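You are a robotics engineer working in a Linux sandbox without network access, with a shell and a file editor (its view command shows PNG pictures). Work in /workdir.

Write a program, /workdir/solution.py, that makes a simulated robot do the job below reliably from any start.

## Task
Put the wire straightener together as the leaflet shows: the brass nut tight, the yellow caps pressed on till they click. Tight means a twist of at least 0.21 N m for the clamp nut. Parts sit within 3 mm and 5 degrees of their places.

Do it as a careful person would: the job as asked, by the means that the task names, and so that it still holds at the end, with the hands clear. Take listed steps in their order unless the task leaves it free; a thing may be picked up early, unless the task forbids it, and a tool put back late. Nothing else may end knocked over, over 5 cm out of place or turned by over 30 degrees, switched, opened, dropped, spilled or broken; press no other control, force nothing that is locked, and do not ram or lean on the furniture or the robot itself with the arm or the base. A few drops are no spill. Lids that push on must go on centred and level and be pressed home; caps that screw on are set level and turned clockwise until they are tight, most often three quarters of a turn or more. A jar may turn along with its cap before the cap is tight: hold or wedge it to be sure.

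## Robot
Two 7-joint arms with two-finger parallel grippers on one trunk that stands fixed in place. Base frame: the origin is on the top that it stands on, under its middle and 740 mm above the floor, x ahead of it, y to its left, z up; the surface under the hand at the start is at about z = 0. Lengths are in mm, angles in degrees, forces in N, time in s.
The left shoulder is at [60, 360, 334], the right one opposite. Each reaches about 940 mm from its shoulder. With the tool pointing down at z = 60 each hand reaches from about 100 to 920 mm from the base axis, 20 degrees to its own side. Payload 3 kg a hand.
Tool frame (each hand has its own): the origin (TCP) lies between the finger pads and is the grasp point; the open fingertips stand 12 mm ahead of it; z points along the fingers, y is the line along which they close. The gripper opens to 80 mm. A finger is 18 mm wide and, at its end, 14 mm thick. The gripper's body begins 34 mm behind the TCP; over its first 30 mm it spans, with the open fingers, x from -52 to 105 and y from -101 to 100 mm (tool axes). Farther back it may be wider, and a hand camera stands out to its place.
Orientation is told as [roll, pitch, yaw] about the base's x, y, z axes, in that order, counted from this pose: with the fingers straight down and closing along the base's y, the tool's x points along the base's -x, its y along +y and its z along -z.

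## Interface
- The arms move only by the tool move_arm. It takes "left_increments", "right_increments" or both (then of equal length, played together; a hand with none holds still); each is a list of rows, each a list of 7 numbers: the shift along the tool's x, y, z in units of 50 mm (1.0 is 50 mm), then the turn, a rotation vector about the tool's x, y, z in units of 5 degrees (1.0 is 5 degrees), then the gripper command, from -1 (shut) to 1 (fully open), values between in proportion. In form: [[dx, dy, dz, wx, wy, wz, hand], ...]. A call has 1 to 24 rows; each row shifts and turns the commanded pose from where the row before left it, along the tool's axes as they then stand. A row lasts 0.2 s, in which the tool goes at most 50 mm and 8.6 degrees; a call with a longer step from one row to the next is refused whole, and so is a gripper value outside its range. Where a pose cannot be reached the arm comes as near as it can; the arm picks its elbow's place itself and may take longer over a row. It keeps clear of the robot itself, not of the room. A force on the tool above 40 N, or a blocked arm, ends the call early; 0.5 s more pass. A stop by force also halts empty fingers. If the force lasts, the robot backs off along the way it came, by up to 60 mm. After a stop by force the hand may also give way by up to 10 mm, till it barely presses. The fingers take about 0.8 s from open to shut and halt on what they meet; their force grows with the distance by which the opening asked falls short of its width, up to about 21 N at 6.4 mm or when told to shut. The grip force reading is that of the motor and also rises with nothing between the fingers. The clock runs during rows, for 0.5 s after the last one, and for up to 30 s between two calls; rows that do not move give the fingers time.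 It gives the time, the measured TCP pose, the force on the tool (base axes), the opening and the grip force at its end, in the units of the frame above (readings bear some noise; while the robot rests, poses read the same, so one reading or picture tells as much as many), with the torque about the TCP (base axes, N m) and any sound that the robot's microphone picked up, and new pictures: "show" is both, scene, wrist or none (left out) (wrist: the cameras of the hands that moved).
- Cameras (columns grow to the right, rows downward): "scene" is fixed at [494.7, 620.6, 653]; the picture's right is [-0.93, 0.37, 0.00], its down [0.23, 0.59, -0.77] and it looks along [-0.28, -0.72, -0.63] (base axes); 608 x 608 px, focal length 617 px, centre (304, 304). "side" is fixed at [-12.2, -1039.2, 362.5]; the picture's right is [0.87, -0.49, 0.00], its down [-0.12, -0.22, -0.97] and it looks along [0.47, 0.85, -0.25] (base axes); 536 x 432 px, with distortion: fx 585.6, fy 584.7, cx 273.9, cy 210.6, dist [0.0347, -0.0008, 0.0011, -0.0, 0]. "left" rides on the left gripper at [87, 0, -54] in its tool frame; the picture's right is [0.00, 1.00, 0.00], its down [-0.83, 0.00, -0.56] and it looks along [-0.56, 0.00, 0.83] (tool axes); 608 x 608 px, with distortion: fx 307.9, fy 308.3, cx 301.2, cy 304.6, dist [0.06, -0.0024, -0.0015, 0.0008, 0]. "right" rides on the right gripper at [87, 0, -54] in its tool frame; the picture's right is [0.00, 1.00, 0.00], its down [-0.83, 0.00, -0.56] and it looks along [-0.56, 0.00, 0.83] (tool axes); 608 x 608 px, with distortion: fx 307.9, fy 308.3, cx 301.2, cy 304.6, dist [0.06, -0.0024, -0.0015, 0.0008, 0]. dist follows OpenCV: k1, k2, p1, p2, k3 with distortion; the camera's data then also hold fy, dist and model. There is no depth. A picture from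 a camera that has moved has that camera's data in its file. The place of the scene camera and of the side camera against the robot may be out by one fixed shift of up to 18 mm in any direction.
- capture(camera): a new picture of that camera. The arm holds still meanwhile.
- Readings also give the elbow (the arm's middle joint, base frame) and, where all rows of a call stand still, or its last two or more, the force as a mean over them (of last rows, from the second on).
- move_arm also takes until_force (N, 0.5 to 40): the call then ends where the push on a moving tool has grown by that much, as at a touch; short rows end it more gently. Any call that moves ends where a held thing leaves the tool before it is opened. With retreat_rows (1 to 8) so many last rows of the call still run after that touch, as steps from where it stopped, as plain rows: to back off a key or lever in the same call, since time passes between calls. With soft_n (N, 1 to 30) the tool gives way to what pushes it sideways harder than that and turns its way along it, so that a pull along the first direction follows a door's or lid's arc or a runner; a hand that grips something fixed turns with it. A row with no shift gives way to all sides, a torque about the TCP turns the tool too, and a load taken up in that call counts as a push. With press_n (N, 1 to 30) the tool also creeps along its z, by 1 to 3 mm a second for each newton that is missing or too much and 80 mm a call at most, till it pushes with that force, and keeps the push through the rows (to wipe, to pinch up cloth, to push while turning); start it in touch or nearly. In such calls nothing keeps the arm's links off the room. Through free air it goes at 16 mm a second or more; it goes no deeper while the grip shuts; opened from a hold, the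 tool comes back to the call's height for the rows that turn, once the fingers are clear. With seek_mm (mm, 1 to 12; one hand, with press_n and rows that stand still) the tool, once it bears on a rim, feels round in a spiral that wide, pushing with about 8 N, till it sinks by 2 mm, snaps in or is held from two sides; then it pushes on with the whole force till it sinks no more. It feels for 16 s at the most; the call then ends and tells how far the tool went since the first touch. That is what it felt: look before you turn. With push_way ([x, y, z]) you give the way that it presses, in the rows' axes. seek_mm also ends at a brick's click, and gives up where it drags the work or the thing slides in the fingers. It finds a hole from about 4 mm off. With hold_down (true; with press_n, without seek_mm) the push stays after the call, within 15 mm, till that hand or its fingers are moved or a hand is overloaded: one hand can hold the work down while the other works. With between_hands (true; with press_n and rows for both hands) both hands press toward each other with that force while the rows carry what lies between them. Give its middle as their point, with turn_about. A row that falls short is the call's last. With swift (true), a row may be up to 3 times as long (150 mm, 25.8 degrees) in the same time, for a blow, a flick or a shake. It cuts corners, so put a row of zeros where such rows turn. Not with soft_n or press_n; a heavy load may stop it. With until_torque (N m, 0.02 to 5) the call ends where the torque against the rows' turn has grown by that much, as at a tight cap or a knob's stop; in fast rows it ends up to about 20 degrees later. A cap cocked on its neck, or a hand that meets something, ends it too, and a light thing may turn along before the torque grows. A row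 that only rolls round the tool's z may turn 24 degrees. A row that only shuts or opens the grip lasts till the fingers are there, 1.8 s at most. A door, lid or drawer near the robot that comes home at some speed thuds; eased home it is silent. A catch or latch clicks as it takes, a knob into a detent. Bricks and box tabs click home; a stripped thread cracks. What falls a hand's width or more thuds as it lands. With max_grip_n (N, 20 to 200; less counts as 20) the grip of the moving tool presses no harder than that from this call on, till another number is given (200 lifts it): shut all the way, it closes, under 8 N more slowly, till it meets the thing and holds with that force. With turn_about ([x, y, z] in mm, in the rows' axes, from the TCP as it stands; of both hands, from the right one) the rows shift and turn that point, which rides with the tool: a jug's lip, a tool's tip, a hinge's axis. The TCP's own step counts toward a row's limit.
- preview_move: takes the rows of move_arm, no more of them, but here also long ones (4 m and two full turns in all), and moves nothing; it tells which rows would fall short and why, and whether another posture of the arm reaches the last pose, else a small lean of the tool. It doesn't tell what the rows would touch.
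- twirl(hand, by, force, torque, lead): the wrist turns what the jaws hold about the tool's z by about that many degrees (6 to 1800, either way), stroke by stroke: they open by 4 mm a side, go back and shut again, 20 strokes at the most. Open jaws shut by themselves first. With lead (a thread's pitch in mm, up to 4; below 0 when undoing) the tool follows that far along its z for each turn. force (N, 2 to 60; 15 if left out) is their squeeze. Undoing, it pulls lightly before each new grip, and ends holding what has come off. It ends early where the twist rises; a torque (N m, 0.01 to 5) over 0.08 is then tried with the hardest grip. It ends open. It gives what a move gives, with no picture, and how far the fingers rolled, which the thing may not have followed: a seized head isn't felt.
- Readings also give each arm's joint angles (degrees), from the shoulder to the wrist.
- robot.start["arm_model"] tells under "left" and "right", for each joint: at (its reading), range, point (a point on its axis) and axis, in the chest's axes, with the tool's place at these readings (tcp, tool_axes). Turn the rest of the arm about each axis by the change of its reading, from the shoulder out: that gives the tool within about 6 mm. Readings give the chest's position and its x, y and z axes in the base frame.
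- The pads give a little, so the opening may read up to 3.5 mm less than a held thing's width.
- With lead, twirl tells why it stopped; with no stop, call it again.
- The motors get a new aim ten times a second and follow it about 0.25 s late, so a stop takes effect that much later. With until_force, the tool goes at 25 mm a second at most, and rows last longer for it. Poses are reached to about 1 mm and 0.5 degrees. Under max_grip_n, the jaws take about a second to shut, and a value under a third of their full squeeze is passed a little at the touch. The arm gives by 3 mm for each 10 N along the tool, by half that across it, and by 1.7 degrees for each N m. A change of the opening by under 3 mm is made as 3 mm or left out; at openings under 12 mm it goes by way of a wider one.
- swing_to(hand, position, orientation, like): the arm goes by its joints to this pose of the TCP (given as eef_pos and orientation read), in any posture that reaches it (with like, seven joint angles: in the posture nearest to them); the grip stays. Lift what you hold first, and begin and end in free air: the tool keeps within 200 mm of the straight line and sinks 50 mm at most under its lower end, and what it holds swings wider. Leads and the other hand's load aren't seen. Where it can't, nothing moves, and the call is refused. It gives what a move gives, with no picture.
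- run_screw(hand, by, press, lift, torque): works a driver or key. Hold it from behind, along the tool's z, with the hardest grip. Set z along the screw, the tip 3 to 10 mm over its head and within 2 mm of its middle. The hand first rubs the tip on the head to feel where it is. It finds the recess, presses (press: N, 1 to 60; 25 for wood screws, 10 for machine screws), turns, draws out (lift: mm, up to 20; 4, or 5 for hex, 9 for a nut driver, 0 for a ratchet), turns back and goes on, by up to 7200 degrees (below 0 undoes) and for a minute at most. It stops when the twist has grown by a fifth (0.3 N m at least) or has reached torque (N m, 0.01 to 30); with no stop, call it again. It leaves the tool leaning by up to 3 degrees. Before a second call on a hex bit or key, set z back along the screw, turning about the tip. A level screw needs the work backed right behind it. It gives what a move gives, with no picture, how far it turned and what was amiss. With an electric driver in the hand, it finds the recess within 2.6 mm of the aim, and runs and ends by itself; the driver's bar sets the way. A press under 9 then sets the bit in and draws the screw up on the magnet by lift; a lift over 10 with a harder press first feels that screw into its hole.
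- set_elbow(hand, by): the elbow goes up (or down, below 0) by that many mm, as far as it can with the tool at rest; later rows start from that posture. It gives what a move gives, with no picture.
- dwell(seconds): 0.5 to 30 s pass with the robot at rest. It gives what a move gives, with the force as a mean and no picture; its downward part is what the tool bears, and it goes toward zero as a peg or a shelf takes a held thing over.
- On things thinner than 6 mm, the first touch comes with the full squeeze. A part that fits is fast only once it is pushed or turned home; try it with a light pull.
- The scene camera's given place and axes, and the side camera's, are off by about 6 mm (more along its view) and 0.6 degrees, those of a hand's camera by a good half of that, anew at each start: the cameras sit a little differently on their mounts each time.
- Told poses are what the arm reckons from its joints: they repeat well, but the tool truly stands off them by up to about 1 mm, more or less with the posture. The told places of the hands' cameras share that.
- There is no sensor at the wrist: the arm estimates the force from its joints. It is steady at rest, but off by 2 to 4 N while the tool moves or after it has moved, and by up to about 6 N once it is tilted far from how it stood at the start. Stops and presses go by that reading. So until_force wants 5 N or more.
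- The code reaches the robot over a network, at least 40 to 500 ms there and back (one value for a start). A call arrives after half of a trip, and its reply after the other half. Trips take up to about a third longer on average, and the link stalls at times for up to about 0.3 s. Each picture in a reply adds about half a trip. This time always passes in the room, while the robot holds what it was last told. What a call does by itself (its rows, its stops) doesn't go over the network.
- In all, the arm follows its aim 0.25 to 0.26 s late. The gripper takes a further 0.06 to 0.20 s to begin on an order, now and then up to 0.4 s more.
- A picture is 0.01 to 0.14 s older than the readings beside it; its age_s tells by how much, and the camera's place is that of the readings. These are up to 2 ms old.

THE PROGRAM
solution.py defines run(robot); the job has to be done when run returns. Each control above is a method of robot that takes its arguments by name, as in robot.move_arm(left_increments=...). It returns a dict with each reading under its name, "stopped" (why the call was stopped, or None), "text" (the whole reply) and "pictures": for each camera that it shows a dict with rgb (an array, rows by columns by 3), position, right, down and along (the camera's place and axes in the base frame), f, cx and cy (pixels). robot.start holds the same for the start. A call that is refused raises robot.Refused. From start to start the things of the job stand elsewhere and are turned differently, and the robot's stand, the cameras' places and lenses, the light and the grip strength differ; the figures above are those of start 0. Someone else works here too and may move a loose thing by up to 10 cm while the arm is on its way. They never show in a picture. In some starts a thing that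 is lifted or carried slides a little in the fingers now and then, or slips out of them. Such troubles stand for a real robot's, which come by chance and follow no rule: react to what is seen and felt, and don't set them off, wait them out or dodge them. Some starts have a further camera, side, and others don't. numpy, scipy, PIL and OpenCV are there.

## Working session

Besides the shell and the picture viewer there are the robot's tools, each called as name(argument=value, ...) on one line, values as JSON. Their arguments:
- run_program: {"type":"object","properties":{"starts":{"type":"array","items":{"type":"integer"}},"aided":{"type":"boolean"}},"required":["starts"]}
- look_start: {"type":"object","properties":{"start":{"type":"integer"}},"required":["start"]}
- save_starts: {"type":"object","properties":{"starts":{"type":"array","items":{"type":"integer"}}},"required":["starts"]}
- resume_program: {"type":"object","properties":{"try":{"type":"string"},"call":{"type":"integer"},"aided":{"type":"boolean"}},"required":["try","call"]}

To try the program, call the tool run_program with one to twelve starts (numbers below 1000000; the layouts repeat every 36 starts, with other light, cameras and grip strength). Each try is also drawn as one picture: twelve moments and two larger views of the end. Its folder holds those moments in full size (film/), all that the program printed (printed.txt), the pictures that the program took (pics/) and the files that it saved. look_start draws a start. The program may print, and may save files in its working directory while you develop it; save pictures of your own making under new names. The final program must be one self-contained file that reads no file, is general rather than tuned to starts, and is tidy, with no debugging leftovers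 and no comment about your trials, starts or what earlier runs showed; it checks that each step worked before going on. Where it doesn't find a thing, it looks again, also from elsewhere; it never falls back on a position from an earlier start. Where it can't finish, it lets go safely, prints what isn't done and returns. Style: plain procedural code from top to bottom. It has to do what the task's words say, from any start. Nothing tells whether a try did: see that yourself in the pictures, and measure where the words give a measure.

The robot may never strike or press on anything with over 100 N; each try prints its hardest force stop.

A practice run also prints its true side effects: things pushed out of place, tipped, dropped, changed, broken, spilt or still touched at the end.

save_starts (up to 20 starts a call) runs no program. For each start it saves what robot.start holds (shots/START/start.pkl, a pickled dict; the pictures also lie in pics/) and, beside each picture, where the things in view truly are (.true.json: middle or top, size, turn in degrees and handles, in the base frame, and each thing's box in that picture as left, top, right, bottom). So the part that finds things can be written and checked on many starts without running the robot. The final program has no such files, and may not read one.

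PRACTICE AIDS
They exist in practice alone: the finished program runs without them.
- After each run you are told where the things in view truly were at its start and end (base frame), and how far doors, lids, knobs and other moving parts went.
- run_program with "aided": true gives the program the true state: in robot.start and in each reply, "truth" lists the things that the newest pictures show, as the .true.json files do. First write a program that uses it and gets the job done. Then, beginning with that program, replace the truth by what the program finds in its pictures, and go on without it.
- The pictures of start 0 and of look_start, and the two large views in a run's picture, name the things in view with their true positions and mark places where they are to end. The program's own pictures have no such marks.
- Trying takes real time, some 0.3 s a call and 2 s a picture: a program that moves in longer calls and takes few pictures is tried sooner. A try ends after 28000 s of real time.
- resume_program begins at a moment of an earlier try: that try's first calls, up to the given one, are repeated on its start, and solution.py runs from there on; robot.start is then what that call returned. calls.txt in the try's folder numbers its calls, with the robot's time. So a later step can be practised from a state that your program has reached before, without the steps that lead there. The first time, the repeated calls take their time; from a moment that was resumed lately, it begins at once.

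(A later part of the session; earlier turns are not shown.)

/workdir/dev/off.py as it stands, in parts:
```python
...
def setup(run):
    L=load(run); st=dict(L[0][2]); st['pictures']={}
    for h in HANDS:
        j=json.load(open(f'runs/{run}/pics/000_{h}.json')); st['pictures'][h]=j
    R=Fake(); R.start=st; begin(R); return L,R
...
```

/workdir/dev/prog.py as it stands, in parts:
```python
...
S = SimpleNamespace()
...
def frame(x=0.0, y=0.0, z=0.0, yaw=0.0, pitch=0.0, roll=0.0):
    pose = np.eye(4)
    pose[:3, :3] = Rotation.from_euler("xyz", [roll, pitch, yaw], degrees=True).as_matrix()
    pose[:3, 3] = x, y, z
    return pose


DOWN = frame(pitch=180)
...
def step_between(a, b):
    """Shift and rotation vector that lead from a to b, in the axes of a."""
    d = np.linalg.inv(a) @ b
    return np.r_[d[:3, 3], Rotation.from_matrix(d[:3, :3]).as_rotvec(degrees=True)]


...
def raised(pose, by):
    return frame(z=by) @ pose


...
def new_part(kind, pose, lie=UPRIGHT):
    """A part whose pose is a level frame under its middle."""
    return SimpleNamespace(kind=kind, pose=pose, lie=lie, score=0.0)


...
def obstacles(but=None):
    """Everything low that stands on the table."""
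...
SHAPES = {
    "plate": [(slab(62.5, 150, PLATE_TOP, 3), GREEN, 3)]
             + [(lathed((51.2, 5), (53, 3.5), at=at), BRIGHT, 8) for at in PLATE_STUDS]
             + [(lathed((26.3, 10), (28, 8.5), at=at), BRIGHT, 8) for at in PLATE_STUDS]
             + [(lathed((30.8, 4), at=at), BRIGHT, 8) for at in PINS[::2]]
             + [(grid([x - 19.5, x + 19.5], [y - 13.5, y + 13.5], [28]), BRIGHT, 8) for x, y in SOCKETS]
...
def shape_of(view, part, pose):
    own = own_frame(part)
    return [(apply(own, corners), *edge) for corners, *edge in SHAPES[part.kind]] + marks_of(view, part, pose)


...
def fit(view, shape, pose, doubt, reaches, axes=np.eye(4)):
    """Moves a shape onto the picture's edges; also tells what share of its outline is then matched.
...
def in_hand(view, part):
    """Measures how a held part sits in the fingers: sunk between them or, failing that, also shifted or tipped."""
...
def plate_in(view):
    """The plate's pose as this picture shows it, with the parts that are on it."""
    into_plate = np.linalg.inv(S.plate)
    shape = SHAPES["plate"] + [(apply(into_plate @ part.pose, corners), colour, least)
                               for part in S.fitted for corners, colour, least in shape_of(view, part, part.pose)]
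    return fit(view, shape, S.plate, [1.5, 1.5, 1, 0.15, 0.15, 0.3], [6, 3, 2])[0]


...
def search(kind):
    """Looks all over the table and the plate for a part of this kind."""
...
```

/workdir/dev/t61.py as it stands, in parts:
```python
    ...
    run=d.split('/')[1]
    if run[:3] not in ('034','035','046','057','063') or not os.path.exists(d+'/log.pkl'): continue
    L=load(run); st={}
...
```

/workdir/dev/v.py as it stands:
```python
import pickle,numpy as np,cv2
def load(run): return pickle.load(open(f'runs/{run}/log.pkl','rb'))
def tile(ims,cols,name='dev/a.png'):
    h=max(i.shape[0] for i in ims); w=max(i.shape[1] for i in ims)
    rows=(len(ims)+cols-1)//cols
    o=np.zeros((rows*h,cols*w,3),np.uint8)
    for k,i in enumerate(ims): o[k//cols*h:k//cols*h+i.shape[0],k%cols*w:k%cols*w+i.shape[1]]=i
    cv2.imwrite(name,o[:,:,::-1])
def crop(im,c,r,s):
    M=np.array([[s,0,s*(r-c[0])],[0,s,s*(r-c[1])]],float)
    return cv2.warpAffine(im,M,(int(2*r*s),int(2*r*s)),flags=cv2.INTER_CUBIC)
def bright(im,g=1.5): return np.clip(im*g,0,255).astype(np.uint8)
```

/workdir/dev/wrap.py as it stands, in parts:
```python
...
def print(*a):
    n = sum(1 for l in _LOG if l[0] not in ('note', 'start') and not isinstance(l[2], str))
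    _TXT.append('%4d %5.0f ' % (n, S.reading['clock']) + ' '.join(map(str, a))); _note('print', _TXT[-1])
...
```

```bash
cd /workdir && cat src/40_find.py
```

```text
# ---------------------------------------------------------------- finding things

SAME_COLOUR = (["slide"], ["cap", "nut"], ["roller"], ["guide"])


def coloured(view, kind):
    """The pixels that have the colour of that kind of thing."""
    r, g, b = np.moveaxis(view.rgb, -1, 0)
    if kind == "plate":
        return (g > 1.1 * r) & (g > 1.06 * b)
    if kind == "slide":
        return (g < 0.55 * r) & (r > 45)
    if kind == "roller":
        return (b > 1.2 * g) & (b > 1.2 * r) & (b > 40)
    if kind == "guide":
        return (np.maximum(r, b) < 52) | ((r < 92) & (b > 0.9 * r) & (b < 1.15 * r) & (g < 1.1 * r))
    return (b < 0.58 * g) & (g > 0.55 * r) & (r > 50)


def patches(mask, least):
    """The convex hulls of a mask's patches, as pixels."""
    contours = cv2.findContours(mask.astype(np.uint8), cv2.RETR_EXTERNAL, cv2.CHAIN_APPROX_SIMPLE)[0]
    return [cv2.convexHull(c)[:, 0] for c in contours if cv2.contourArea(c) >= least]


def overlap(view, hull, corners):
    """The common part of a patch and a convex body's outline, as a share of both together."""
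    a, b = hull.astype(np.float32), cv2.convexHull(project(view, corners).astype(np.float32))
    common = cv2.intersectConvexConvex(a, b)[0]
    return common / (cv2.contourArea(a) + cv2.contourArea(b) - common)


def rectangle(view, hull, z):
    """The middle, the heading of the short side and the sides of a patch that lies at height z."""
    (x, y), (a, b), yaw = cv2.minAreaRect(on_level(view, hull, z)[:, :2].astype(np.float32))
    return x, y, yaw + 90 * (a > b), min(a, b), max(a, b)


def find_leaflet(views):
    """Tries the leaflet's outline all over the table for the place where it is bright inside and dark outside."""
    def border(inset):
        slant = np.hypot(LEAFLET_RUN, LEAFLET_HEIGHT)
        across, up = LEAFLET_HALF_WIDTH - inset, slant - inset
        face = np.vstack([grid([inset, up], np.linspace(-180, 180, 7)),
                          grid(np.linspace(30, 270, 6), [-across, across])])
        return np.c_[face[:, 0] * LEAFLET_RUN / slant, face[:, 1], face[:, 0] * LEAFLET_HEIGHT / slant]

    places = grid(np.arange(340, 700, 9), np.arange(-400, 400, 9), [0])
    brightness = [np.where(view.hidden, np.nan, view.rgb[..., 0]) for view in views]
    best, leaflet = 300, None
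    for yaw in range(-27, 28, 3):
        score = 0
        for view, image in zip(views, brightness):
            borders = (places[:, None] + apply(frame(yaw=yaw), border(inset)) for inset in (10, -10))
            inner, outer = (read_at(image, project(view, points), np.nan) for points in borders)
            score += np.nansum(np.clip(np.minimum(inner - outer, inner - TABLE_COLOUR[0]), -30, 30), 1)
        if score.max() > best:
            best, leaflet = score.max(), frame(*places[score.argmax()], yaw)
    if leaflet is None:
        return None
    fits = [fit(view, SHAPES["leaflet"], leaflet, [6, 6, 0, 0, 0, 2], [8, 5, 4]) for view in views]
    return max(fits, key=lambda f: f[1])[0]


def leaflet_mask(view):
    corners = np.vstack([grid([-3, LEAFLET_DEPTH], [-1, 1], [0]), grid([LEAFLET_RUN], [-1, 1], [LEAFLET_HEIGHT])])
    corners[:, 1] *= LEAFLET_HALF_WIDTH
    corners = apply(S.leaflet, corners)
    edges = np.vstack([np.linspace(a, b, 12) for a in corners for b in corners])
    return cover(view, np.zeros_like(view.hidden), edges, 2)


def find_plate(views):
    best, plate = 0.3, None
    for view in views:
        for hull in patches(coloured(view, "plate") & ~(view.hidden | leaflet_mask(view)).astype(bool), 1500):
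            x, y, yaw, short, long = rectangle(view, hull, PLATE_TOP)
            if abs(short - 130) < 20 and abs(long - 303) < 20:
                for turn in (0, 180):
                    pose, share = fit(view, SHAPES["plate"], frame(x, y, 0, yaw + turn), [5, 5, 3, 0, 0, 2], [6, 4, 2])
                    if share > best:
                        best, plate = share, pose
    return plate


def body(part):
    """The corners of what shows as one patch of the part's colour."""
    own = lathed((14.95, 15.87)) if part.kind == "roller" else SOLID[part.kind]
    return apply(own_frame(part), own)


def over_plate(points):
    return (np.abs(apply(np.linalg.inv(S.plate), points)[..., :2]) < [62.5, 150]).all(-1)


def guesses(view, hull, kind, lie):
    """Parts that lie on the table in this way and would show much like the patch, the likeliest first."""
    part = new_part(kind, np.eye(4), lie)
    corners = body(part)
    middle = (corners.min(0) + corners.max(0)) / 2
    moments = cv2.moments(hull)
    centre = np.array([moments["m10"], moments["m01"]]) / moments["m00"]
    if any(over_plate(on_level(view, centre, middle[2] + z)[0]) for z in (0, PLATE_TOP)):
        return []
    x, y, _ = on_level(view, centre, middle[2])[0]
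    if kind == "slide":
        yaws = rectangle(view, hull, middle[2])[2] + np.array([0, 180])
    else:
        yaws = np.arange(0, 360 if on_its_side(lie) else 360 / len(turns_of(part)), 20)
    poses = [frame(x, y, 0, yaw) @ frame(*-middle[:2]) for yaw in yaws]
    rated = sorted(((overlap(view, hull, apply(pose, corners)), pose) for pose in poses), key=lambda r: -r[0])
    return [new_part(kind, pose, lie) for share, pose in rated[:6] if share > 0.42]


def rate(view, hull, part):
    """Fits a guess to the picture and scores it; tells how much speaks for it, with its marks and what is known."""
    turn = 10 * (len(turns_of(part)) <= 2)
    part.pose, share = fit(view, shape_of(view, part, part.pose), part.pose, [3, 3, 0, 0, 0, turn], [5, 3, 2])
    part.score = share * overlap(view, hull, apply(part.pose, body(part)))
    points, normals, edges = find_edges(view, marks_of(view, part, part.pose), part.pose, 2)
    misses = ((project(view, apply(part.pose, points)) - edges) * normals).sum(1)
    marked = (np.abs(misses) < 1.5).sum() / max(len(misses), 8)
    known = any(apart(part.pose, p.pose) < 18 and alike(part, p) for p in S.loose)
    far = np.linalg.norm(camera_of(view)[:3, 3] - part.pose[:3, 3]) > 380
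    if part.score < (0.45 if part.lie == UPRIGHT else 0.4) or (part.lie == UPTURNED and marked < 0.4 and not known):
        return 0.0
    belief = (0.35 if far else 0.12) if known else 0 if part.lie == UPRIGHT else -0.4 if far else -0.1
    return part.score + 0.45 * marked + belief


def identify(view, hull, kinds):
    """The part that explains a patch best, if any does."""
    best, found = 0.3, None
    lies = [(kind, lie) for kind in kinds for lie in [UPRIGHT] + FALLEN[kind]]
    for kind, lie in sorted(lies, key=lambda entry: on_its_side(entry[1])):
        parts = [new_part(kind, p.pose, lie) for p in S.loose
                 if (p.kind, p.lie) == (kind, lie) and overlap(view, hull, apply(p.pose, body(p))) > 0.42]
        if not (on_its_side(lie) and found and found.score > 0.85):
            parts += guesses(view, hull, kind, lie)
        for part in parts:
            merit = rate(view, hull, part)
            if merit > best:
                best, found = merit, part
    return found


def out_of_sight(view, parts):
    """The pixels that the robot, the leaflet, the plate's sockets and these parts take up."""
    taken = view.hidden | leaflet_mask(view)
    taken[[0, -1]] = taken[:, [0, -1]] = 1
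    for part in parts:
        cover(view, taken, apply(part.pose, body(part)), 4)
    for x, y in SOCKETS:
        cover(view, taken, apply(S.plate, grid([x - 19, x + 19], [y - 13, y + 13], [PLATE_TOP, 28])), 1)
    return taken


def sightings(view, taken):
    """The loose parts that a picture shows whole."""
    rim = cv2.dilate(taken, np.ones((3, 3), np.uint8))
    eye = camera_of(view)[:3, 3]
    found = []
    for kinds in SAME_COLOUR:
        for hull in patches(coloured(view, kinds[0]) & (taken == 0), 25):
            x, y, _ = on_level(view, hull.mean(0), 10)[0]
            steep = np.hypot(x - eye[0], y - eye[1]) < 2.8 * eye[2]
            if steep and -50 < x < 720 and abs(y) < 850 and not rim[hull[:, 1], hull[:, 0]].any():
                part = identify(view, hull, kinds)
                if part and all(apart(part.pose, other.pose) > 20 for other in found + S.refuted):
                    found.append(part)
    return found


def missing(kind):
    """How many parts of the kind are neither fitted nor in a hand nor known to lie about."""
    return COUNT[kind] - sum(part.kind == kind for part in S.loose + S.fitted + S.held)


def forget(part):
    S.loose = [p for p in S.loose if p is not part]


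def take_stock(view):
    """Brings the list of loose parts up to date with a picture; only a steep view shows that one is gone."""
    taken = out_of_sight(view, S.fitted)
    seen = sightings(view, taken)
    for part in list(S.loose):
        twin = next((s for s in seen if apart(s.pose, part.pose) < 18), None)
        if twin:
            seen = [s for s in seen if s is not twin]
            if twin.score > (0.45 if twin.kind == part.kind else part.score):
                vars(part).update(vars(twin))
            continue
        place = cover(view, np.zeros_like(taken), apply(part.pose, body(part))) > 0
        in_sight = place.any() and not taken[place].any() and shape_of(view, part, part.pose)
        if in_sight and coloured(view, part.kind)[place].mean() < 0.1:
            part.score = 0.0
            if apart(part.pose, camera_of(view)) < 1.4 * camera_of(view)[2, 3]:
                forget(part)
    for part in seen:
        S.loose.append(part)
        if missing(part.kind) < 0:
            forget(min((p for p in S.loose if p.kind == part.kind), key=lambda p: p.score))


def unexplained(view, kind):
    """Rates pixels: 1 where they have the kind's colour but show no known part, 0 where one could hide, else -1."""
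    kinds = next(kinds for kinds in SAME_COLOUR if kind in kinds)
    taken = out_of_sight(view, [part for part in S.loose + S.fitted if part.kind in kinds])
    hiding = np.zeros_like(taken)
    for part in S.loose + S.fitted:
        cover(view, hiding, apply(part.pose, solid_of(part)))
    r, g, b = np.moveaxis(view.rgb, -1, 0)
    shadow = (kind == "guide") & ((g > 1.08 * r + 2) | (b > 1.15 * r + 2) | (r > 1.25 * g + 3))
    return np.where(taken, 0.0, np.where(coloured(view, kind) & ~shadow, 1.0, hiding - 1.0))


def breed(merit, places):
    """The pose of the highest merit that is bred from these places, each turned at random; and that merit."""
    turns = Rotation.from_quat(S.random.normal(size=(len(places), 4)))
    for spread in np.geomspace(1, 0.06, 24):
        places = places + S.random.normal(0, 6 * spread, places.shape)
        turns = Rotation.from_rotvec(S.random.normal(0, 0.4 * spread, places.shape)) * turns
        merits = merit(places, turns.as_matrix())
        best = np.repeat(np.argsort(-merits)[:len(places) // 10], 10)
        places, turns = places[best], turns[best]
    return nudge(np.r_[places[0], turns[0].as_rotvec(degrees=True)]), merits.max()


def part_askew(kind, pose):
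    """The part whose own frame has this pose."""
    _, pitch, spin = Rotation.from_matrix(pose[:3, :3]).as_euler("ZYZ", degrees=True)
    part = new_part(kind, pose, (spin, pitch))
    part.pose = pose @ np.linalg.inv(own_frame(part))
    return part


def studs_up(views, slide):
    """Measures a slide that lies askew by its edges, which also tell on which side its studs are."""
    middle = slide.pose @ own_frame(slide) @ frame(z=6)
    starts = [middle @ frame(pitch=180 * (middle[2, 2] < 0)) @ frame(z=-6, yaw=yaw) for yaw in (0, 180)]
    fits = [fit(view, SHAPES["slide"], start, [3, 3, 3, 4, 4, 3], [12, 7, 4, 2]) for view in views for start in starts]
    print('    studs up', np.round([f[1] for f in fits], 2)) #D
    return part_askew("slide", max(fits, key=lambda f: f[1])[0])


def find_stray(views, kind, corner, far_corner, step, least):
    """The part, turned in any way within a box, that unexplained pixels back best, if so many pictures back it."""
    axes = [np.arange(a, b, step) for a, b in zip(corner, far_corner)]
    points = grid(*axes)
    votes = sum(read_at(unexplained(view, kind), project(view, points), 0) for view in views)
    floor = PLATE_TOP * over_plate(points)
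    for solid in [solid for part in S.fitted for solid in part_blocks(part)]:
        floor = np.maximum(floor, solid[6] * (beside(points, solid) < 0))
    votes = np.where((points[:, 2] > floor - 2) & (points[:, 2] < 75), votes, -len(views))
    if votes.max() < least:
        return None
    corners = body(new_part(kind, np.eye(4)))
    middle = corners.mean(0)
    a, b = S.random.choice(corners - middle, (2, 200))
    along, outward = S.random.random((2, 200, 1))
    inner = (a + along * (b - a)) * outward ** 0.25
    field = votes.reshape([len(axis) for axis in axes])

    def backing(clouds):
        return map_coordinates(field, ((clouds - corner) / step).T, order=1, cval=-1).mean(0)

    def merit(places, turns):
        clouds = inner @ turns.transpose(0, 2, 1)
        breadth = np.linalg.det(clouds.transpose(0, 2, 1)[:, :2] @ clouds[..., :2]) ** 0.15
        return backing(clouds + places[:, None]) * breadth

    pose = breed(merit, S.random.choice(points[votes >= 0.7 * votes.max()], 1500))[0]
    print('    backing', kind, round(backing(apply(pose, inner)), 2), len(views)) #D
    return part_askew(kind, pose @ frame(*-middle)) if backing(apply(pose, inner)) >= least else None


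def blueness(view):
    """Rates pixels from 0 to 1 by how blue they are, leaving out the known rollers."""
    r, g, b = np.moveaxis(view.rgb, -1, 0)
    taken = out_of_sight(view, [part for part in S.loose + S.fitted if part.kind == "roller"])
    return cv2.GaussianBlur(np.clip((b - np.maximum(r, g)) / (0.2 * b + 3), 0, 1) * (taken == 0), (0, 0), 1)


def find_roller(views, corner, far_corner, least):
    """A roller within a box, found by the blue ring on the face that each picture sees, if so many show one."""
    images = [blueness(view) for view in views]
    circles = np.vstack([ring(0, 0, 0, radius, 12) for radius in (6, 10.5, 14, 19)])
    weights = np.repeat([-1, 1, 1, -1], 12) / 24

    def merit(places, turns):
        total, axes = np.zeros(len(places)), turns[..., 2]
        for view, image in zip(views, images):
            side = np.sign((axes * (camera_of(view)[:3, 3] - places)).sum(1, keepdims=True))
            points = (places + 7 * side * axes)[:, None] + circles @ turns.transpose(0, 2, 1)
            total += read_at(image, project(view, points), 0) @ weights
        return total

    places = grid(*(np.arange(a, b, 5) for a, b in zip(corner[:2], far_corner)), np.arange(5, 65, 5))
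    votes = sum(read_at(image - cv2.blur(image, (31, 31)), project(view, places), 0)
                for view, image in zip(views, images))
    pose, rings = breed(merit, S.random.normal(S.random.choice(places[np.argsort(-votes)[:60]], 3000), 7))
    part = part_askew("roller", pose @ frame(pitch=180 * (pose[2, 2] < 0)) @ frame(z=-8))
    print('    rings', round(rings, 2), len(views)) #D
    if part.pose[2, 3] < 5 and part.lie[1] > 80:
        part = new_part("roller", raised(part.pose, -part.pose[2, 3]), *FALLEN["roller"])
    return part if rings >= least else None
```

```bash
cd /workdir && export OMP_NUM_THREADS=1 && sed -i "s/or not os.path.exists(d+'\/log.pkl')/or not os.path.exists(d+'\/log.pkl') or not os.path.exists(d+'\/pics\/000_left.json')/" dev/t61.py && time python3 dev/t61.py && cat > dev/t62.py <<'EOF'
from off import *
import prog,builtins
out=pickle.load(open('/tmp/w/nutviews.pkl','rb'))
setup('063_start82')
TXT=[]
prog.print=lambda *a: TXT.append(a)
base=list(SHAPES['nut'])
cols=[(0,1,-1),(0,.8,-1),(0,.65,-1),(0.2,.45,-1),(0,.5,-1)]
res={}
for run,use,t,plan,v,st,reading in out:
    if use!='in hand': continue
    v.rgb=v.rgb.astype(np.float32); vars(S).update(st); S.reading=reading
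    row=[]
    for c in cols:
        SHAPES['nut']=[(a,c,l) for a,_,l in base]
        part=new_part('nut',np.eye(4)); part.grip=frame(z=31)@DOWN
        in_hand(v,part); a=TXT[-1]
        row.append('%.2f z%4.1f p%3.0f'%(a[1],a[2][2],a[2][4])); res.setdefault(c,[]).append(a[1])
    if min(res[c][-1] for c in cols)<0.6: print(run,' | '.join(row))
for c in cols: print(c,np.mean(res[c]).round(2),np.percentile(res[c],[0,5,20,50]))
EOF
time python3 dev/t62.py
```

```text
Counter({'seen nut': 151, 'relocate nut (0, 0)': 104, 'in hand': 46})
035_start70 0.35 z-0.0 p  0 | 0.69 z 0.3 p  0 | 0.71 z 0.2 p  0 | 0.69 z 0.2 p  0 | 0.71 z 0.2 p  0
035_start72 0.40 z 2.9 p  0 | 0.90 z 3.1 p  0 | 0.88 z 3.0 p  0 | 0.76 z 3.0 p  0 | 0.87 z 3.0 p  0
046_start60 0.56 z 0.0 p  0 | 0.77 z 0.1 p  0 | 0.74 z 0.1 p  0 | 0.74 z 0.1 p  0 | 0.75 z 0.1 p  0
046_start72 0.46 z 0.2 p  0 | 0.93 z 0.3 p  0 | 0.85 z 0.3 p  0 | 0.79 z 0.3 p  0 | 0.81 z 0.3 p  0
057_start82 0.35 z-0.0 p  0 | 0.80 z-0.4 p  0 | 0.83 z-0.4 p  0 | 0.81 z-0.4 p  0 | 0.83 z-0.4 p  0
057_start86 0.43 z 0.0 p -0 | 0.93 z 0.2 p -0 | 0.93 z 0.1 p -0 | 0.80 z 0.2 p -0 | 0.89 z 0.1 p -0
057_start91 0.51 z-0.7 p -0 | 0.90 z-0.6 p -0 | 0.86 z-0.6 p -0 | 0.78 z-0.6 p -0 | 0.78 z-0.7 p -0
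063_start82 0.35 z 0.0 p -0 | 0.83 z 1.1 p -0 | 0.82 z 1.1 p -0 | 0.77 z 1.1 p -0 | 0.76 z 1.1 p -0
063_start86 0.45 z-0.3 p -0 | 0.93 z-0.2 p -0 | 0.92 z-0.2 p -0 | 0.81 z-0.3 p -0 | 0.88 z-0.3 p -0
063_start92 0.53 z-0.2 p -0 | 0.77 z-0.2 p -0 | 0.78 z-0.2 p -0 | 0.72 z-0.2 p -0 | 0.74 z-0.2 p -0
(0, 1, -1) 0.67 [0.35 0.36 0.56 0.69]
(0, 0.8, -1) 0.89 [0.69 0.77 0.84 0.9 ]
(0, 0.65, -1) 0.88 [0.71 0.78 0.82 0.88]
(0.2, 0.45, -1) 0.81 [0.68 0.72 0.77 0.81]
(0, 0.5, -1) 0.85 [0.71 0.75 0.8  0.83]
real	0m11.250s
user	0m6.357s
sys	0m2.880s

real	0m7.847s
user	0m7.317s
sys	0m0.432s
```

```bash
cd /workdir && export OMP_NUM_THREADS=1 && cat > dev/t63.py <<'EOF'
from off import *
import prog,re
out=pickle.load(open('/tmp/w/nutviews.pkl','rb'))
setup('063_start82')
base=list(SHAPES['nut'])
cols=[(0,1,-1),(0,.8,-1),(0,.7,-1)]
res={}
for run,use,t,plan,v,st,reading in out:
    if use=='in hand': continue
    v.rgb=v.rgb.astype(np.float32); vars(S).update(st); S.reading=reading
    for c in cols:
        SHAPES['nut']=[(a,c,l) for a,_,l in base]
        if use=='seen nut':
            h=float(re.search(r'\[(.*)\]',t)[1].split()[2])
            S.loose=[p for p in S.loose if p.kind!='nut']
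            seat=plate_in(v)@frame(37.5,0,28); v.screens=obstacles()
            pose,share=fit(v,shape_of(v,new_part('nut',seat),seat),raised(seat,round(h)),[0.3,0.3,4,0,0,0],[10,6,4,2])
            res.setdefault((use,c),[]).append((share,step_between(seat,pose)[2],h))
        else:
            S.loose=st['loose']; p=[p for p in S.loose if p.kind=='nut']
            if not p: continue
            p=p[0]; v.screens=obstacles(p)
            pose,share=fit(v,shape_of(v,p,p.pose),p.pose,[3,3,.4,0,0,0],[12,7,4,2])
            if share>0: res.setdefault((use,c),[]).append((share,0,0))
for k,r in res.items():
    r=np.array(r); print(k,len(r),r[:,0].mean().round(2),np.percentile(r[:,0],[0,5,20,50]))
    if k[0]=='seen nut':
        low=np.abs(r[:,2])<0.6; print('   seated heights',r[low,1].mean().round(2),r[low,1].std().round(2),r[low,1].min().round(2),r[low,1].max().round(2), 'diff', np.abs(r[:,1]-r[:,2]).max().round(1))
EOF
time python3 dev/t63.py; python3 - <<'EOF'
import re,glob,numpy as np,collections
R=collections.defaultdict(list)
for f in glob.glob('/workdir/runs/0[3456][0-9]_start*/dbg.txt'):
    if f.split('/')[3][:3] not in ('034','035','046','057','063'): continue
    kind=None
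    for l in open(f):
        m=re.search(r'plan (\w+) (\(0, 0\))?',l)
        if m: kind=m[1] if m[2] else None
        m=re.search(r'(in hand|relocate|seen) (?:\w+ )?(?:\(0, 0\) )?([01]\.\d+)',l)
        if m and kind: R[kind,m[1]].append(float(m[2]))
for k in sorted(R): print(k,len(R[k]),np.percentile(R[k],[0,2,10,50]).round(2))
EOF
```

```text
('relocate nut (0, 0)', (0, 1, -1)) 86 0.74 [0.5  0.56 0.63 0.74]
('relocate nut (0, 0)', (0, 0.8, -1)) 86 0.9 [0.71 0.79 0.85 0.91]
('relocate nut (0, 0)', (0, 0.7, -1)) 86 0.92 [0.75 0.84 0.87 0.92]
('seen nut', (0, 1, -1)) 151 0.61 [0.29 0.4  0.52 0.62]
   seated heights 0.24 0.18 -0.11 0.55 diff 0.1
('seen nut', (0, 0.8, -1)) 151 0.65 [0.45 0.52 0.59 0.66]
   seated heights 0.26 0.21 -0.2 0.89 diff 0.6
('seen nut', (0, 0.7, -1)) 151 0.63 [0.42 0.49 0.57 0.62]
   seated heights 0.29 0.22 -0.23 1.02 diff 0.6
('cap', 'in hand') 255 [0.5  0.52 0.57 0.84]
('cap', 'relocate') 514 [0.71 0.85 0.97 1.  ]
('cap', 'seen') 253 [0.78 0.86 0.96 1.  ]
('guide', 'in hand') 106 [0.35 0.35 0.74 0.97]
('guide', 'relocate') 231 [0.64 0.76 0.86 0.98]
('guide', 'seen') 93 [0.35 0.38 0.43 0.57]
('nut', 'in hand') 63 [0.35 0.35 0.47 0.67]
('nut', 'relocate') 130 [0.5  0.53 0.58 0.74]
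('nut', 'seen') 204 [0.29 0.34 0.48 0.63]
('roller', 'in hand') 354 [0.35 0.35 0.6  0.81]
('roller', 'relocate') 742 [0.   0.5  0.83 0.97]
('roller', 'seen') 300 [0.   0.08 0.53 0.89]
('slide', 'in hand') 61 [0.62 0.64 0.67 0.72]
('slide', 'relocate') 128 [0.01 0.55 0.67 0.83]
('slide', 'seen') 58 [0.78 0.78 0.79 0.86]
real	2m7.153s
user	2m6.341s
sys	0m0.784s
```

```bash
cd /workdir && python3 - <<'EOF'
import re,glob,numpy as np,collections
for f in sorted(glob.glob('/workdir/runs/0[3456][0-9]_start*/dbg.txt')):
    run=f.split('/')[3]
    if run[:3] not in ('034','035','046','057'): continue
    kind=None; L=open(f).read().splitlines()
    for i,l in enumerate(L):
        m=re.search(r'plan (\w+) (\(0, 0\))?',l)
        if m: kind=m[1] if m[2] else None; pl=l
        m=re.search(r'in hand ([01]\.\d+)',l)
        if m and kind and kind!='nut' and float(m[1])<0.5: print(run,kind,l.split()[0],m[1],pl[pl.find('lean'):][:30],'|',L[i+1][12:70].strip(),'|',L[i+2][12:70].strip())
        if ' seek ' in l: print('      ',run,kind,'SEEK',L[i-1][12:50].strip() if 'rest' in L[i-1] else L[i-2][12:50].strip(),l[12:50].strip())
EOF
```

```text
       034_start51 cap SEEK rest [-0.3  0.1 -6.7] [-1.0, 1.2, 7 seek [ 0.5 -0.4 -2.2] [-0.2, -1.0,
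       034_start51 cap SEEK rest [-0.5 -0.3 -6.8] [-2.5, -2.5, seek [-0.1  0.3 -1.7] [0.7, -0.1, 0
       034_start51 cap SEEK rest [-0.2  0.3 -6.2] [-2.0, 0.5, 7 seek [ 2.5  0.1 -1.7] [2.4, -2.2, 1
       034_start52 cap SEEK rest [ 0.  -0.  -6.6] [-0.8, 2.8, 6 seek [ 0.3  0.1 -1.4] [0.7, 1.3, 3.
       034_start54 cap SEEK rest [-0.7 -0.2 -6.8] [-2.0, 3.6, 8 seek [ 0.8 -0.3 -2. ] [-0.5, -0.9,
       034_start54 cap SEEK rest [-0.1 -0.1 -6.4] [-1.8, 1.2, 8 seek [ 1.   0.2 -1.5] [-1.8, -1.1,
       034_start55 roller SEEK rest [  0.2  -0.  -13.1] [0.0, 1.6, seek [0.2 0.3 0.1] [-0.2, 1.1, 2.1]
       034_start55 cap SEEK rest [ 0.4  0.1 -6.6] [-4.5, 1.4, 9 seek [ 1.6  0.6 -1.6] [-3.9, 0.0, 6
       034_start57 cap SEEK rest [ 0.1 -0.2 -7. ] [-1.9, 0.0, 7 seek [ 1.1  0.2 -1.8] [-0.2, 2.5, 3
       034_start58 roller SEEK rest [-0.3  0.3 -9.1] [-1.4, 1.0, - seek [-0.1  0.3 -0.1] [0.3, 0.6, 0.
       034_start58 cap SEEK rest [ 0.3 -0.5 -6.3] [-2.3, 4.2, 7 seek [ 1.1  0.3 -1.3] [-1.8, -0.1,
       034_start58 cap SEEK rest [-0.1 -0.  -5.8] [-2.9, 5.1, 7 seek [ 1.3  0.5 -1.3] [0.2, 1.6, 3.
034_start58 guide 639 0.49 lean 22 w 16 40 z 30 [382.  -1 | ! stopped in row 6 (right hand): the force on the too | put -0.2 -0.7
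       034_start59 cap SEEK rest [-0.5 -0.1 -6. ] [-2.3, 0.5, 8 seek [ 0.8 -0.4 -1.8] [-0.9, -2.0,
034_start60 roller 268 0.35 lean 22 w 40 64 z 16 [443.   5 | ! stopped in row 6 (left hand): the force on the tool | put 0.0 0.0
       034_start61 cap SEEK rest [-0.2 -0.  -6.3] [-3.7, 0.5, 6 seek [ 1.5 -0.1 -0.9] [-1.1, -2.5,
       034_start61 cap SEEK rest [-0.5 -0.2 -5.8] [-3.0, 0.0, 7 seek [ 0.1 -0.1 -1.6] [-2.7, -1.2,
       034_start62 roller SEEK rest [ -0.1   0.6 -14.2] [1.1, -0.1 seek [0.4 0.4 0.4] [1.1, -0.1, 1.3]
       034_start62 roller SEEK rest [ -0.1  -0.2 -15.4] [3.1, -1.3 seek [-0.7 -0.6  0.5] [0.4, -0.2, -
       034_start62 cap SEEK rest [-0.3  0.6 -6.4] [-0.1, 0.8, 6 seek [ 0.4  0.2 -1.2] [0.5, -1.1, 2
       035_start60 slide SEEK rest [  0.8   0.8 -16.9] [-5.0, -1. seek [0.9 0.2 0.5] [0.1, -1.0, -1.6
       035_start63 cap SEEK rest [ 0.2  0.3 -6.5] [-1.4, 3.1, 7 seek [ 0.8 -0.2 -1.5] [-1.5, 0.1, 1
       035_start64 cap SEEK rest [-0.4  0.4 -6.3] [-1.7, 2.7, 6 seek [ 0.6 -0.3 -1. ] [1.9, 2.1, 1.
       035_start64 cap SEEK rest [-0.1  0.7 -6.1] [-1.6, 4.4, 7 seek [ 0.6  0.1 -1.1] [-0.2, 0.7, 2
       035_start64 cap SEEK rest [ 0.1  0.  -3.8] [-1.3, -4.1, seek [ 0.5 -0.5 -1.7] [-2.1, -1.0,
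       035_start65 cap SEEK rest [-0.2  0.1 -6.2] [-1.2, -3.1, seek [ 0.5  0.  -1.2] [-0.1, -0.3,
       035_start66 roller SEEK rest [ -1.3   0.1 -21.9] [3.8, -2.7 seek [-2.2 -0.   0.8] [-1.0, -1.6,
       035_start66 guide SEEK rest [-0.4 -0.3 -2.9] [-0.2, 3.5, 1 seek [ 0.5  0.3 -2.7] [2.3, 0.7, 0.
       035_start66 guide SEEK rest [-0.2 -0.3 -3.1] [-0.6, 0.0, 8 seek [ 0.9  0.4 -3.4] [2.1, 1.2, 0.
       035_start66 guide SEEK rest [-0.  -0.2 -3.4] [-0.6, 2.3, 9 seek [ 1.2 -0.1 -3.4] [2.0, 0.1, 1.
       035_start67 roller SEEK rest [ 0.5 -0.2 -5.3] [1.3, -4.8, 1 seek [ 0.3 -0.1 -0.1] [-1.2, -3.3,
       035_start67 cap SEEK rest [-1.1  0.1 -7.6] [-0.9, -3.4, seek [ 1.2 -0.2 -2. ] [-0.2, -0.7,
       035_start67 cap SEEK rest [-1.  -0.4 -6.3] [-2.0, -3.9, seek [ 1.5 -0.5 -1.6] [-0.7, 1.3, 0
035_start68 roller 264 0.35 lean 29 w 40 64 z 17 [343.  46 | ! stopped in row 6 (right hand): the force on the too | put 0.1 0.0
       035_start68 cap SEEK rest [ 0.3 -0.5 -7.4] [-2.0, 0.6, 6 seek [ 1.3 -0.8 -2.1] [1.0, -0.4, 0
       035_start69 cap SEEK rest [ 0.7 -0.9 -6.8] [-5.5, 0.7, 6 seek [ 3.2 -0.6 -2.3] [-3.0, -2.0,
       035_start71 cap SEEK rest [-0.1 -0.1 -6.7] [-1.9, -4.0, seek [ 0.7  0.2 -1.6] [-1.3, -1.9,
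       035_start71 cap SEEK rest [-0.1  0.3 -6.4] [-1.5, 1.4, 7 seek [ 0.6 -0.4 -1.6] [0.9, -1.3, 3
       035_start71 cap SEEK rest [ 0.3  0.3 -6.4] [-1.0, 3.1, 7 seek [ 1.1  0.2 -1.8] [1.6, -0.7, 4
       035_start72 slide SEEK rest [ -0.2   0.8 -15.1] [-0.3, 3.3 seek [ -1.1   0.3 -14.1] [4.0, 5.0,
       035_start72 cap SEEK rest [ 0.1 -0.5 -7.2] [-2.3, 3.5, 7 seek [ 1.  -0.6 -1.9] [0.2, -0.5, 0
       046_start53 slide SEEK rest [  0.4  -0.6 -11.6] [-2.6, 1.7 seek [-0.2 -0.4  2.7] [0.3, 2.3, 0.
046_start53 roller 349 0.49 lean 0 w 40 64 z 14  | plate 0.54 [-0.3  1.   0.9  0.1  0.  -0.3] | plate 0.47 [0.3 1.1 1.7 0.1 0.1 0.1]
       046_start53 roller SEEK rest [ -1.4   0.  -11.3] [-5.3, -0. seek [-1.4  0.3  1.5] [-0.8, 0.2, 0
       046_start53 roller SEEK rest [ -0.8  -0.3 -21.8] [0.6, -4.1 seek [-1.4 -0.7  0.7] [-1.7, -0.5,
       046_start53 roller SEEK rest [-0.  -0.3 -4.4] [-0.8, 0.3, 0 seek [-0.3 -0.3  0.3] [-2.0, 1.0, 1
       046_start53 cap SEEK rest [-0.   0.1 -5.8] [-7.2, -1.7, seek [ 0.9  0.7 -1.6] [-0.6, -0.1,
       046_start57 cap SEEK rest [ 0.1  0.4 -6.4] [-2.6, -2.2, seek [ 1.  -0.3 -1.8] [-1.1, 1.8, 1
       046_start57 cap SEEK rest [-0.  -0.3 -5.9] [-1.0, -0.3, seek [ 0.5 -0.5 -1.4] [0.5, 2.2, 2.
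       046_start60 roller SEEK rest [ -0.3   0.  -11.6] [1.1, 1.8, seek [0.2 0.2 2.6] [1.0, 0.5, 1.5]
046_start60 guide 574 0.35 lean 14 w 27 51 z 30 [439.  -1 | ! stopped in row 6 (right hand): the force on the too | put -0.0 -0.0
       046_start71 roller SEEK rest [ -0.2   0.4 -14.2] [-1.7, -2. seek [-0.   0.2 -0. ] [-0.2, -2.0,
       046_start71 cap SEEK rest [-0.1 -0.2 -6.3] [-2.3, 2.2, 8 seek [ 1.2 -0.5 -1.9] [0.9, -0.9, 2
046_start72 roller 277 0.42 lean 22 w 40 64 z 16 [317. 115 | ! stopped in row 6 (right hand): the force on the too | put -0.7 0.6
       046_start72 cap SEEK rest [ 0.5  0.  -6.4] [-2.1, 3.2, 6 seek [ 1.3  0.1 -2.1] [-1.1, 0.5, 1
       046_start72 cap SEEK rest [ 0.3 -0.4 -5.8] [-2.4, -4.8, seek [ 0.7  0.3 -1.8] [-1.2, -1.2,
       046_start73 cap SEEK rest [-0.5 -0.3 -5.7] [-1.0, -2.7, seek [ 0.3 -0.6 -0.9] [-0.4, 0.4, 0
046_start75 guide 581 0.35 lean 14 w 27 51 z 30 [381. -80 | ! stopped in row 6 (right hand): the force on the too | put -0.8 0.0
       046_start76 slide SEEK rest [  0.3   0.4 -17.3] [-3.5, 3.1 seek [-0.3 -0.4  0.4] [-0.2, 0.5, -
       046_start77 roller SEEK rest [  0.7   0.1 -10. ] [-3.9, -0. seek [ 0.8 -0.3 -0.2] [-1.3, 1.2, -
       046_start77 cap SEEK rest [-0.1 -0.1 -7.2] [-0.4, 1.6, 6 seek [ 0.6 -0.7 -2.1] [-0.9, 0.2, 2
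       046_start77 cap SEEK rest [-0.   0.1 -6.4] [-0.1, 1.1, 6 seek [ 0.7 -0.1 -1.4] [-0.9, 0.5, 3
       046_start78 slide SEEK rest [ 0.3 -0.3 -8. ] [1.3, 0.5, -1 seek [0.2 0.6 0.8] [2.0, 0.7, -2.2]
       046_start78 roller SEEK rest [ -0.1  -0.2 -13.5] [1.3, -0.7 seek [-0.1  0.   0.6] [0.5, -0.4, 1
       057_start80 slide SEEK rest [  0.2  -0.6 -17.7] [-3.0, 0.3 seek [0.8 0.2 0.3] [-0.5, -0.9, -1.
       057_start80 cap SEEK rest [ 0.2  0.5 -7.2] [-2.5, 1.9, 8 seek [ 0.8  0.5 -1.8] [-1.1, 2.4, 5
       057_start80 cap SEEK rest [-0.1  0.5 -9. ] [-4.1, 0.7, 7 seek [ 3.1  0.1 -4.1] [-1.2, 2.4, 1
       057_start80 cap SEEK rest [ -0.8  -0.2 -10.4] [0.7, 1.5, seek [ 1.9  0.2 -5.8] [-0.9, 1.7, 2
       057_start80 cap SEEK rest [ 0.3 -0.  -7.1] [-3.0, -3.6, seek [ 1.6 -0.2 -4. ] [-1.9, 0.7, 1
       057_start81 roller SEEK rest [ -0.4  -0.  -16.6] [0.6, -5.6 seek [ 0.8 -0.3  0.1] [1.2, 0.0, 2.
       057_start81 cap SEEK rest [ 0.2  0.  -4.1] [0.2, -0.9, 0 seek [ 0.8 -0.6 -2. ] [-0.8, -1.4,
       057_start81 cap SEEK rest [-0.3  0.4 -6.6] [0.1, -3.1, 6 seek [ 0.7  0.1 -1.4] [0.8, -1.3, 1
       057_start81 cap SEEK rest [-0.4 -0.1 -6. ] [-1.7, 4.2, 9 seek [ 1.6  0.  -1.4] [0.8, 0.7, 1.
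       057_start82 cap SEEK rest [-0.1  0.1 -6.1] [-2.2, 1.0, 7 seek [ 1.   0.5 -1.3] [-2.0, -3.5,
057_start83 roller 332 0.35 lean 29 w 40 64 z 17 [326. -57 | ! stopped in row 5 (right hand): the force on the too | put 0.5 0.0
       057_start83 roller SEEK rest [ -0.1   0.1 -18. ] [1.0, 1.3, seek [-0.2  0.   0.9] [1.0, -0.4, -
057_start83 guide 553 0.35 lean 14 w 27 51 z 30 [321. -59 | ! stopped in row 5 (right hand): the force on the too | put -1.1 -0.0
057_start84 roller 267 0.35 lean 14 w 40 64 z 16 [ 325. -1 | ! stopped in row 5 (right hand): the force on the too | put -0.8 -0.0
057_start84 roller 320 0.35 lean 22 w 40 64 z 16 [ 325. -1 | ! stopped in row 6 (right hand): the force on the too | put -0.2 -0.0
057_start85 roller 278 0.35 lean 22 w 40 64 z 16 [383. -75 | ! stopped in row 6 (right hand): the force on the too | put -1.0 0.0
       057_start85 roller SEEK rest [  0.8  -0.2 -23.3] [-0.9, -3. seek [ 1.2 -0.4 -0.5] [1.1, 0.1, -0
057_start85 roller 339 0.35 lean 29 w 40 64 z 17 [383. -74 | ! stopped in row 5 (right hand): the force on the too | put 0.1 0.0
       057_start85 roller SEEK rest [  0.8   0.4 -22.6] [-0.3, -4. seek [ 0.8 -0.1 -0.1] [0.9, -0.6, 0
       057_start85 cap SEEK rest [-0.6 -0.4 -6.8] [-1.7, -4.9, seek [ 0.3  0.2 -0.1] [0.6, -1.4, 0
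       057_start85 cap SEEK rest [ 0.6  0.1 -6.5] [-1.4, -5.4, seek [ 1.8 -0.2 -1.9] [1.0, -1.2, 1
       057_start85 cap SEEK rest [ 0.3  0.  -6.2] [-2.6, -4.8, seek [ 0.9  0.6 -1.6] [0.5, -1.8, -
       057_start86 slide SEEK rest [  0.1  -0.1 -10.2] [-0.9, 0.9 seek [0.1 0.7 0.8] [-0.9, -0.6, -3.
       057_start86 cap SEEK rest [-0.1 -0.3 -5.3] [0.8, -0.5, 3 seek [ 0.5 -0.4 -1.3] [-0.6, 0.2, 2
       057_start87 cap SEEK rest [-0.4  0.3 -6.8] [-2.9, 1.9, 6 seek [ 0.8 -0.7 -2.1] [0.4, 0.4, 2.
       057_start87 cap SEEK rest [ 0.   0.4 -6.2] [-3.1, 2.4, 7 seek [ 1.9  0.7 -4.8] [0.8, -0.7, -
057_start87 guide 478 0.35 lean 22 w 27 51 z 30 [200.   2 | ! stopped in row 5 (right hand): the force on the too | put -0.3 -0.0
       057_start88 cap SEEK rest [-0.3  0.  -5.6] [-2.5, 3.4, 8 seek [ 0.3 -0.7 -0.7] [0.9, -0.8, 7
       057_start88 cap SEEK rest [ 0.1 -0.1 -6.5] [-3.0, 2.7, 7 seek [ 0.7 -0.4 -1.9] [0.1, 0.3, -0
       057_start89 cap SEEK rest [-0.1  0.2 -6.9] [-2.8, -2.6, seek [ 0.4  0.7 -2. ] [-0.5, 0.0, 1
       057_start89 cap SEEK rest [ 0.3 -0.2 -6.4] [-1.0, -2.5, seek [ 0.9 -0.  -1.2] [-1.2, -7.1,
       057_start91 roller SEEK rest [ 0.1  0.4 -6.5] [0.1, 0.2, -0 seek [0.1 0.6 0.2] [-0.4, 0.3, -0.1
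```

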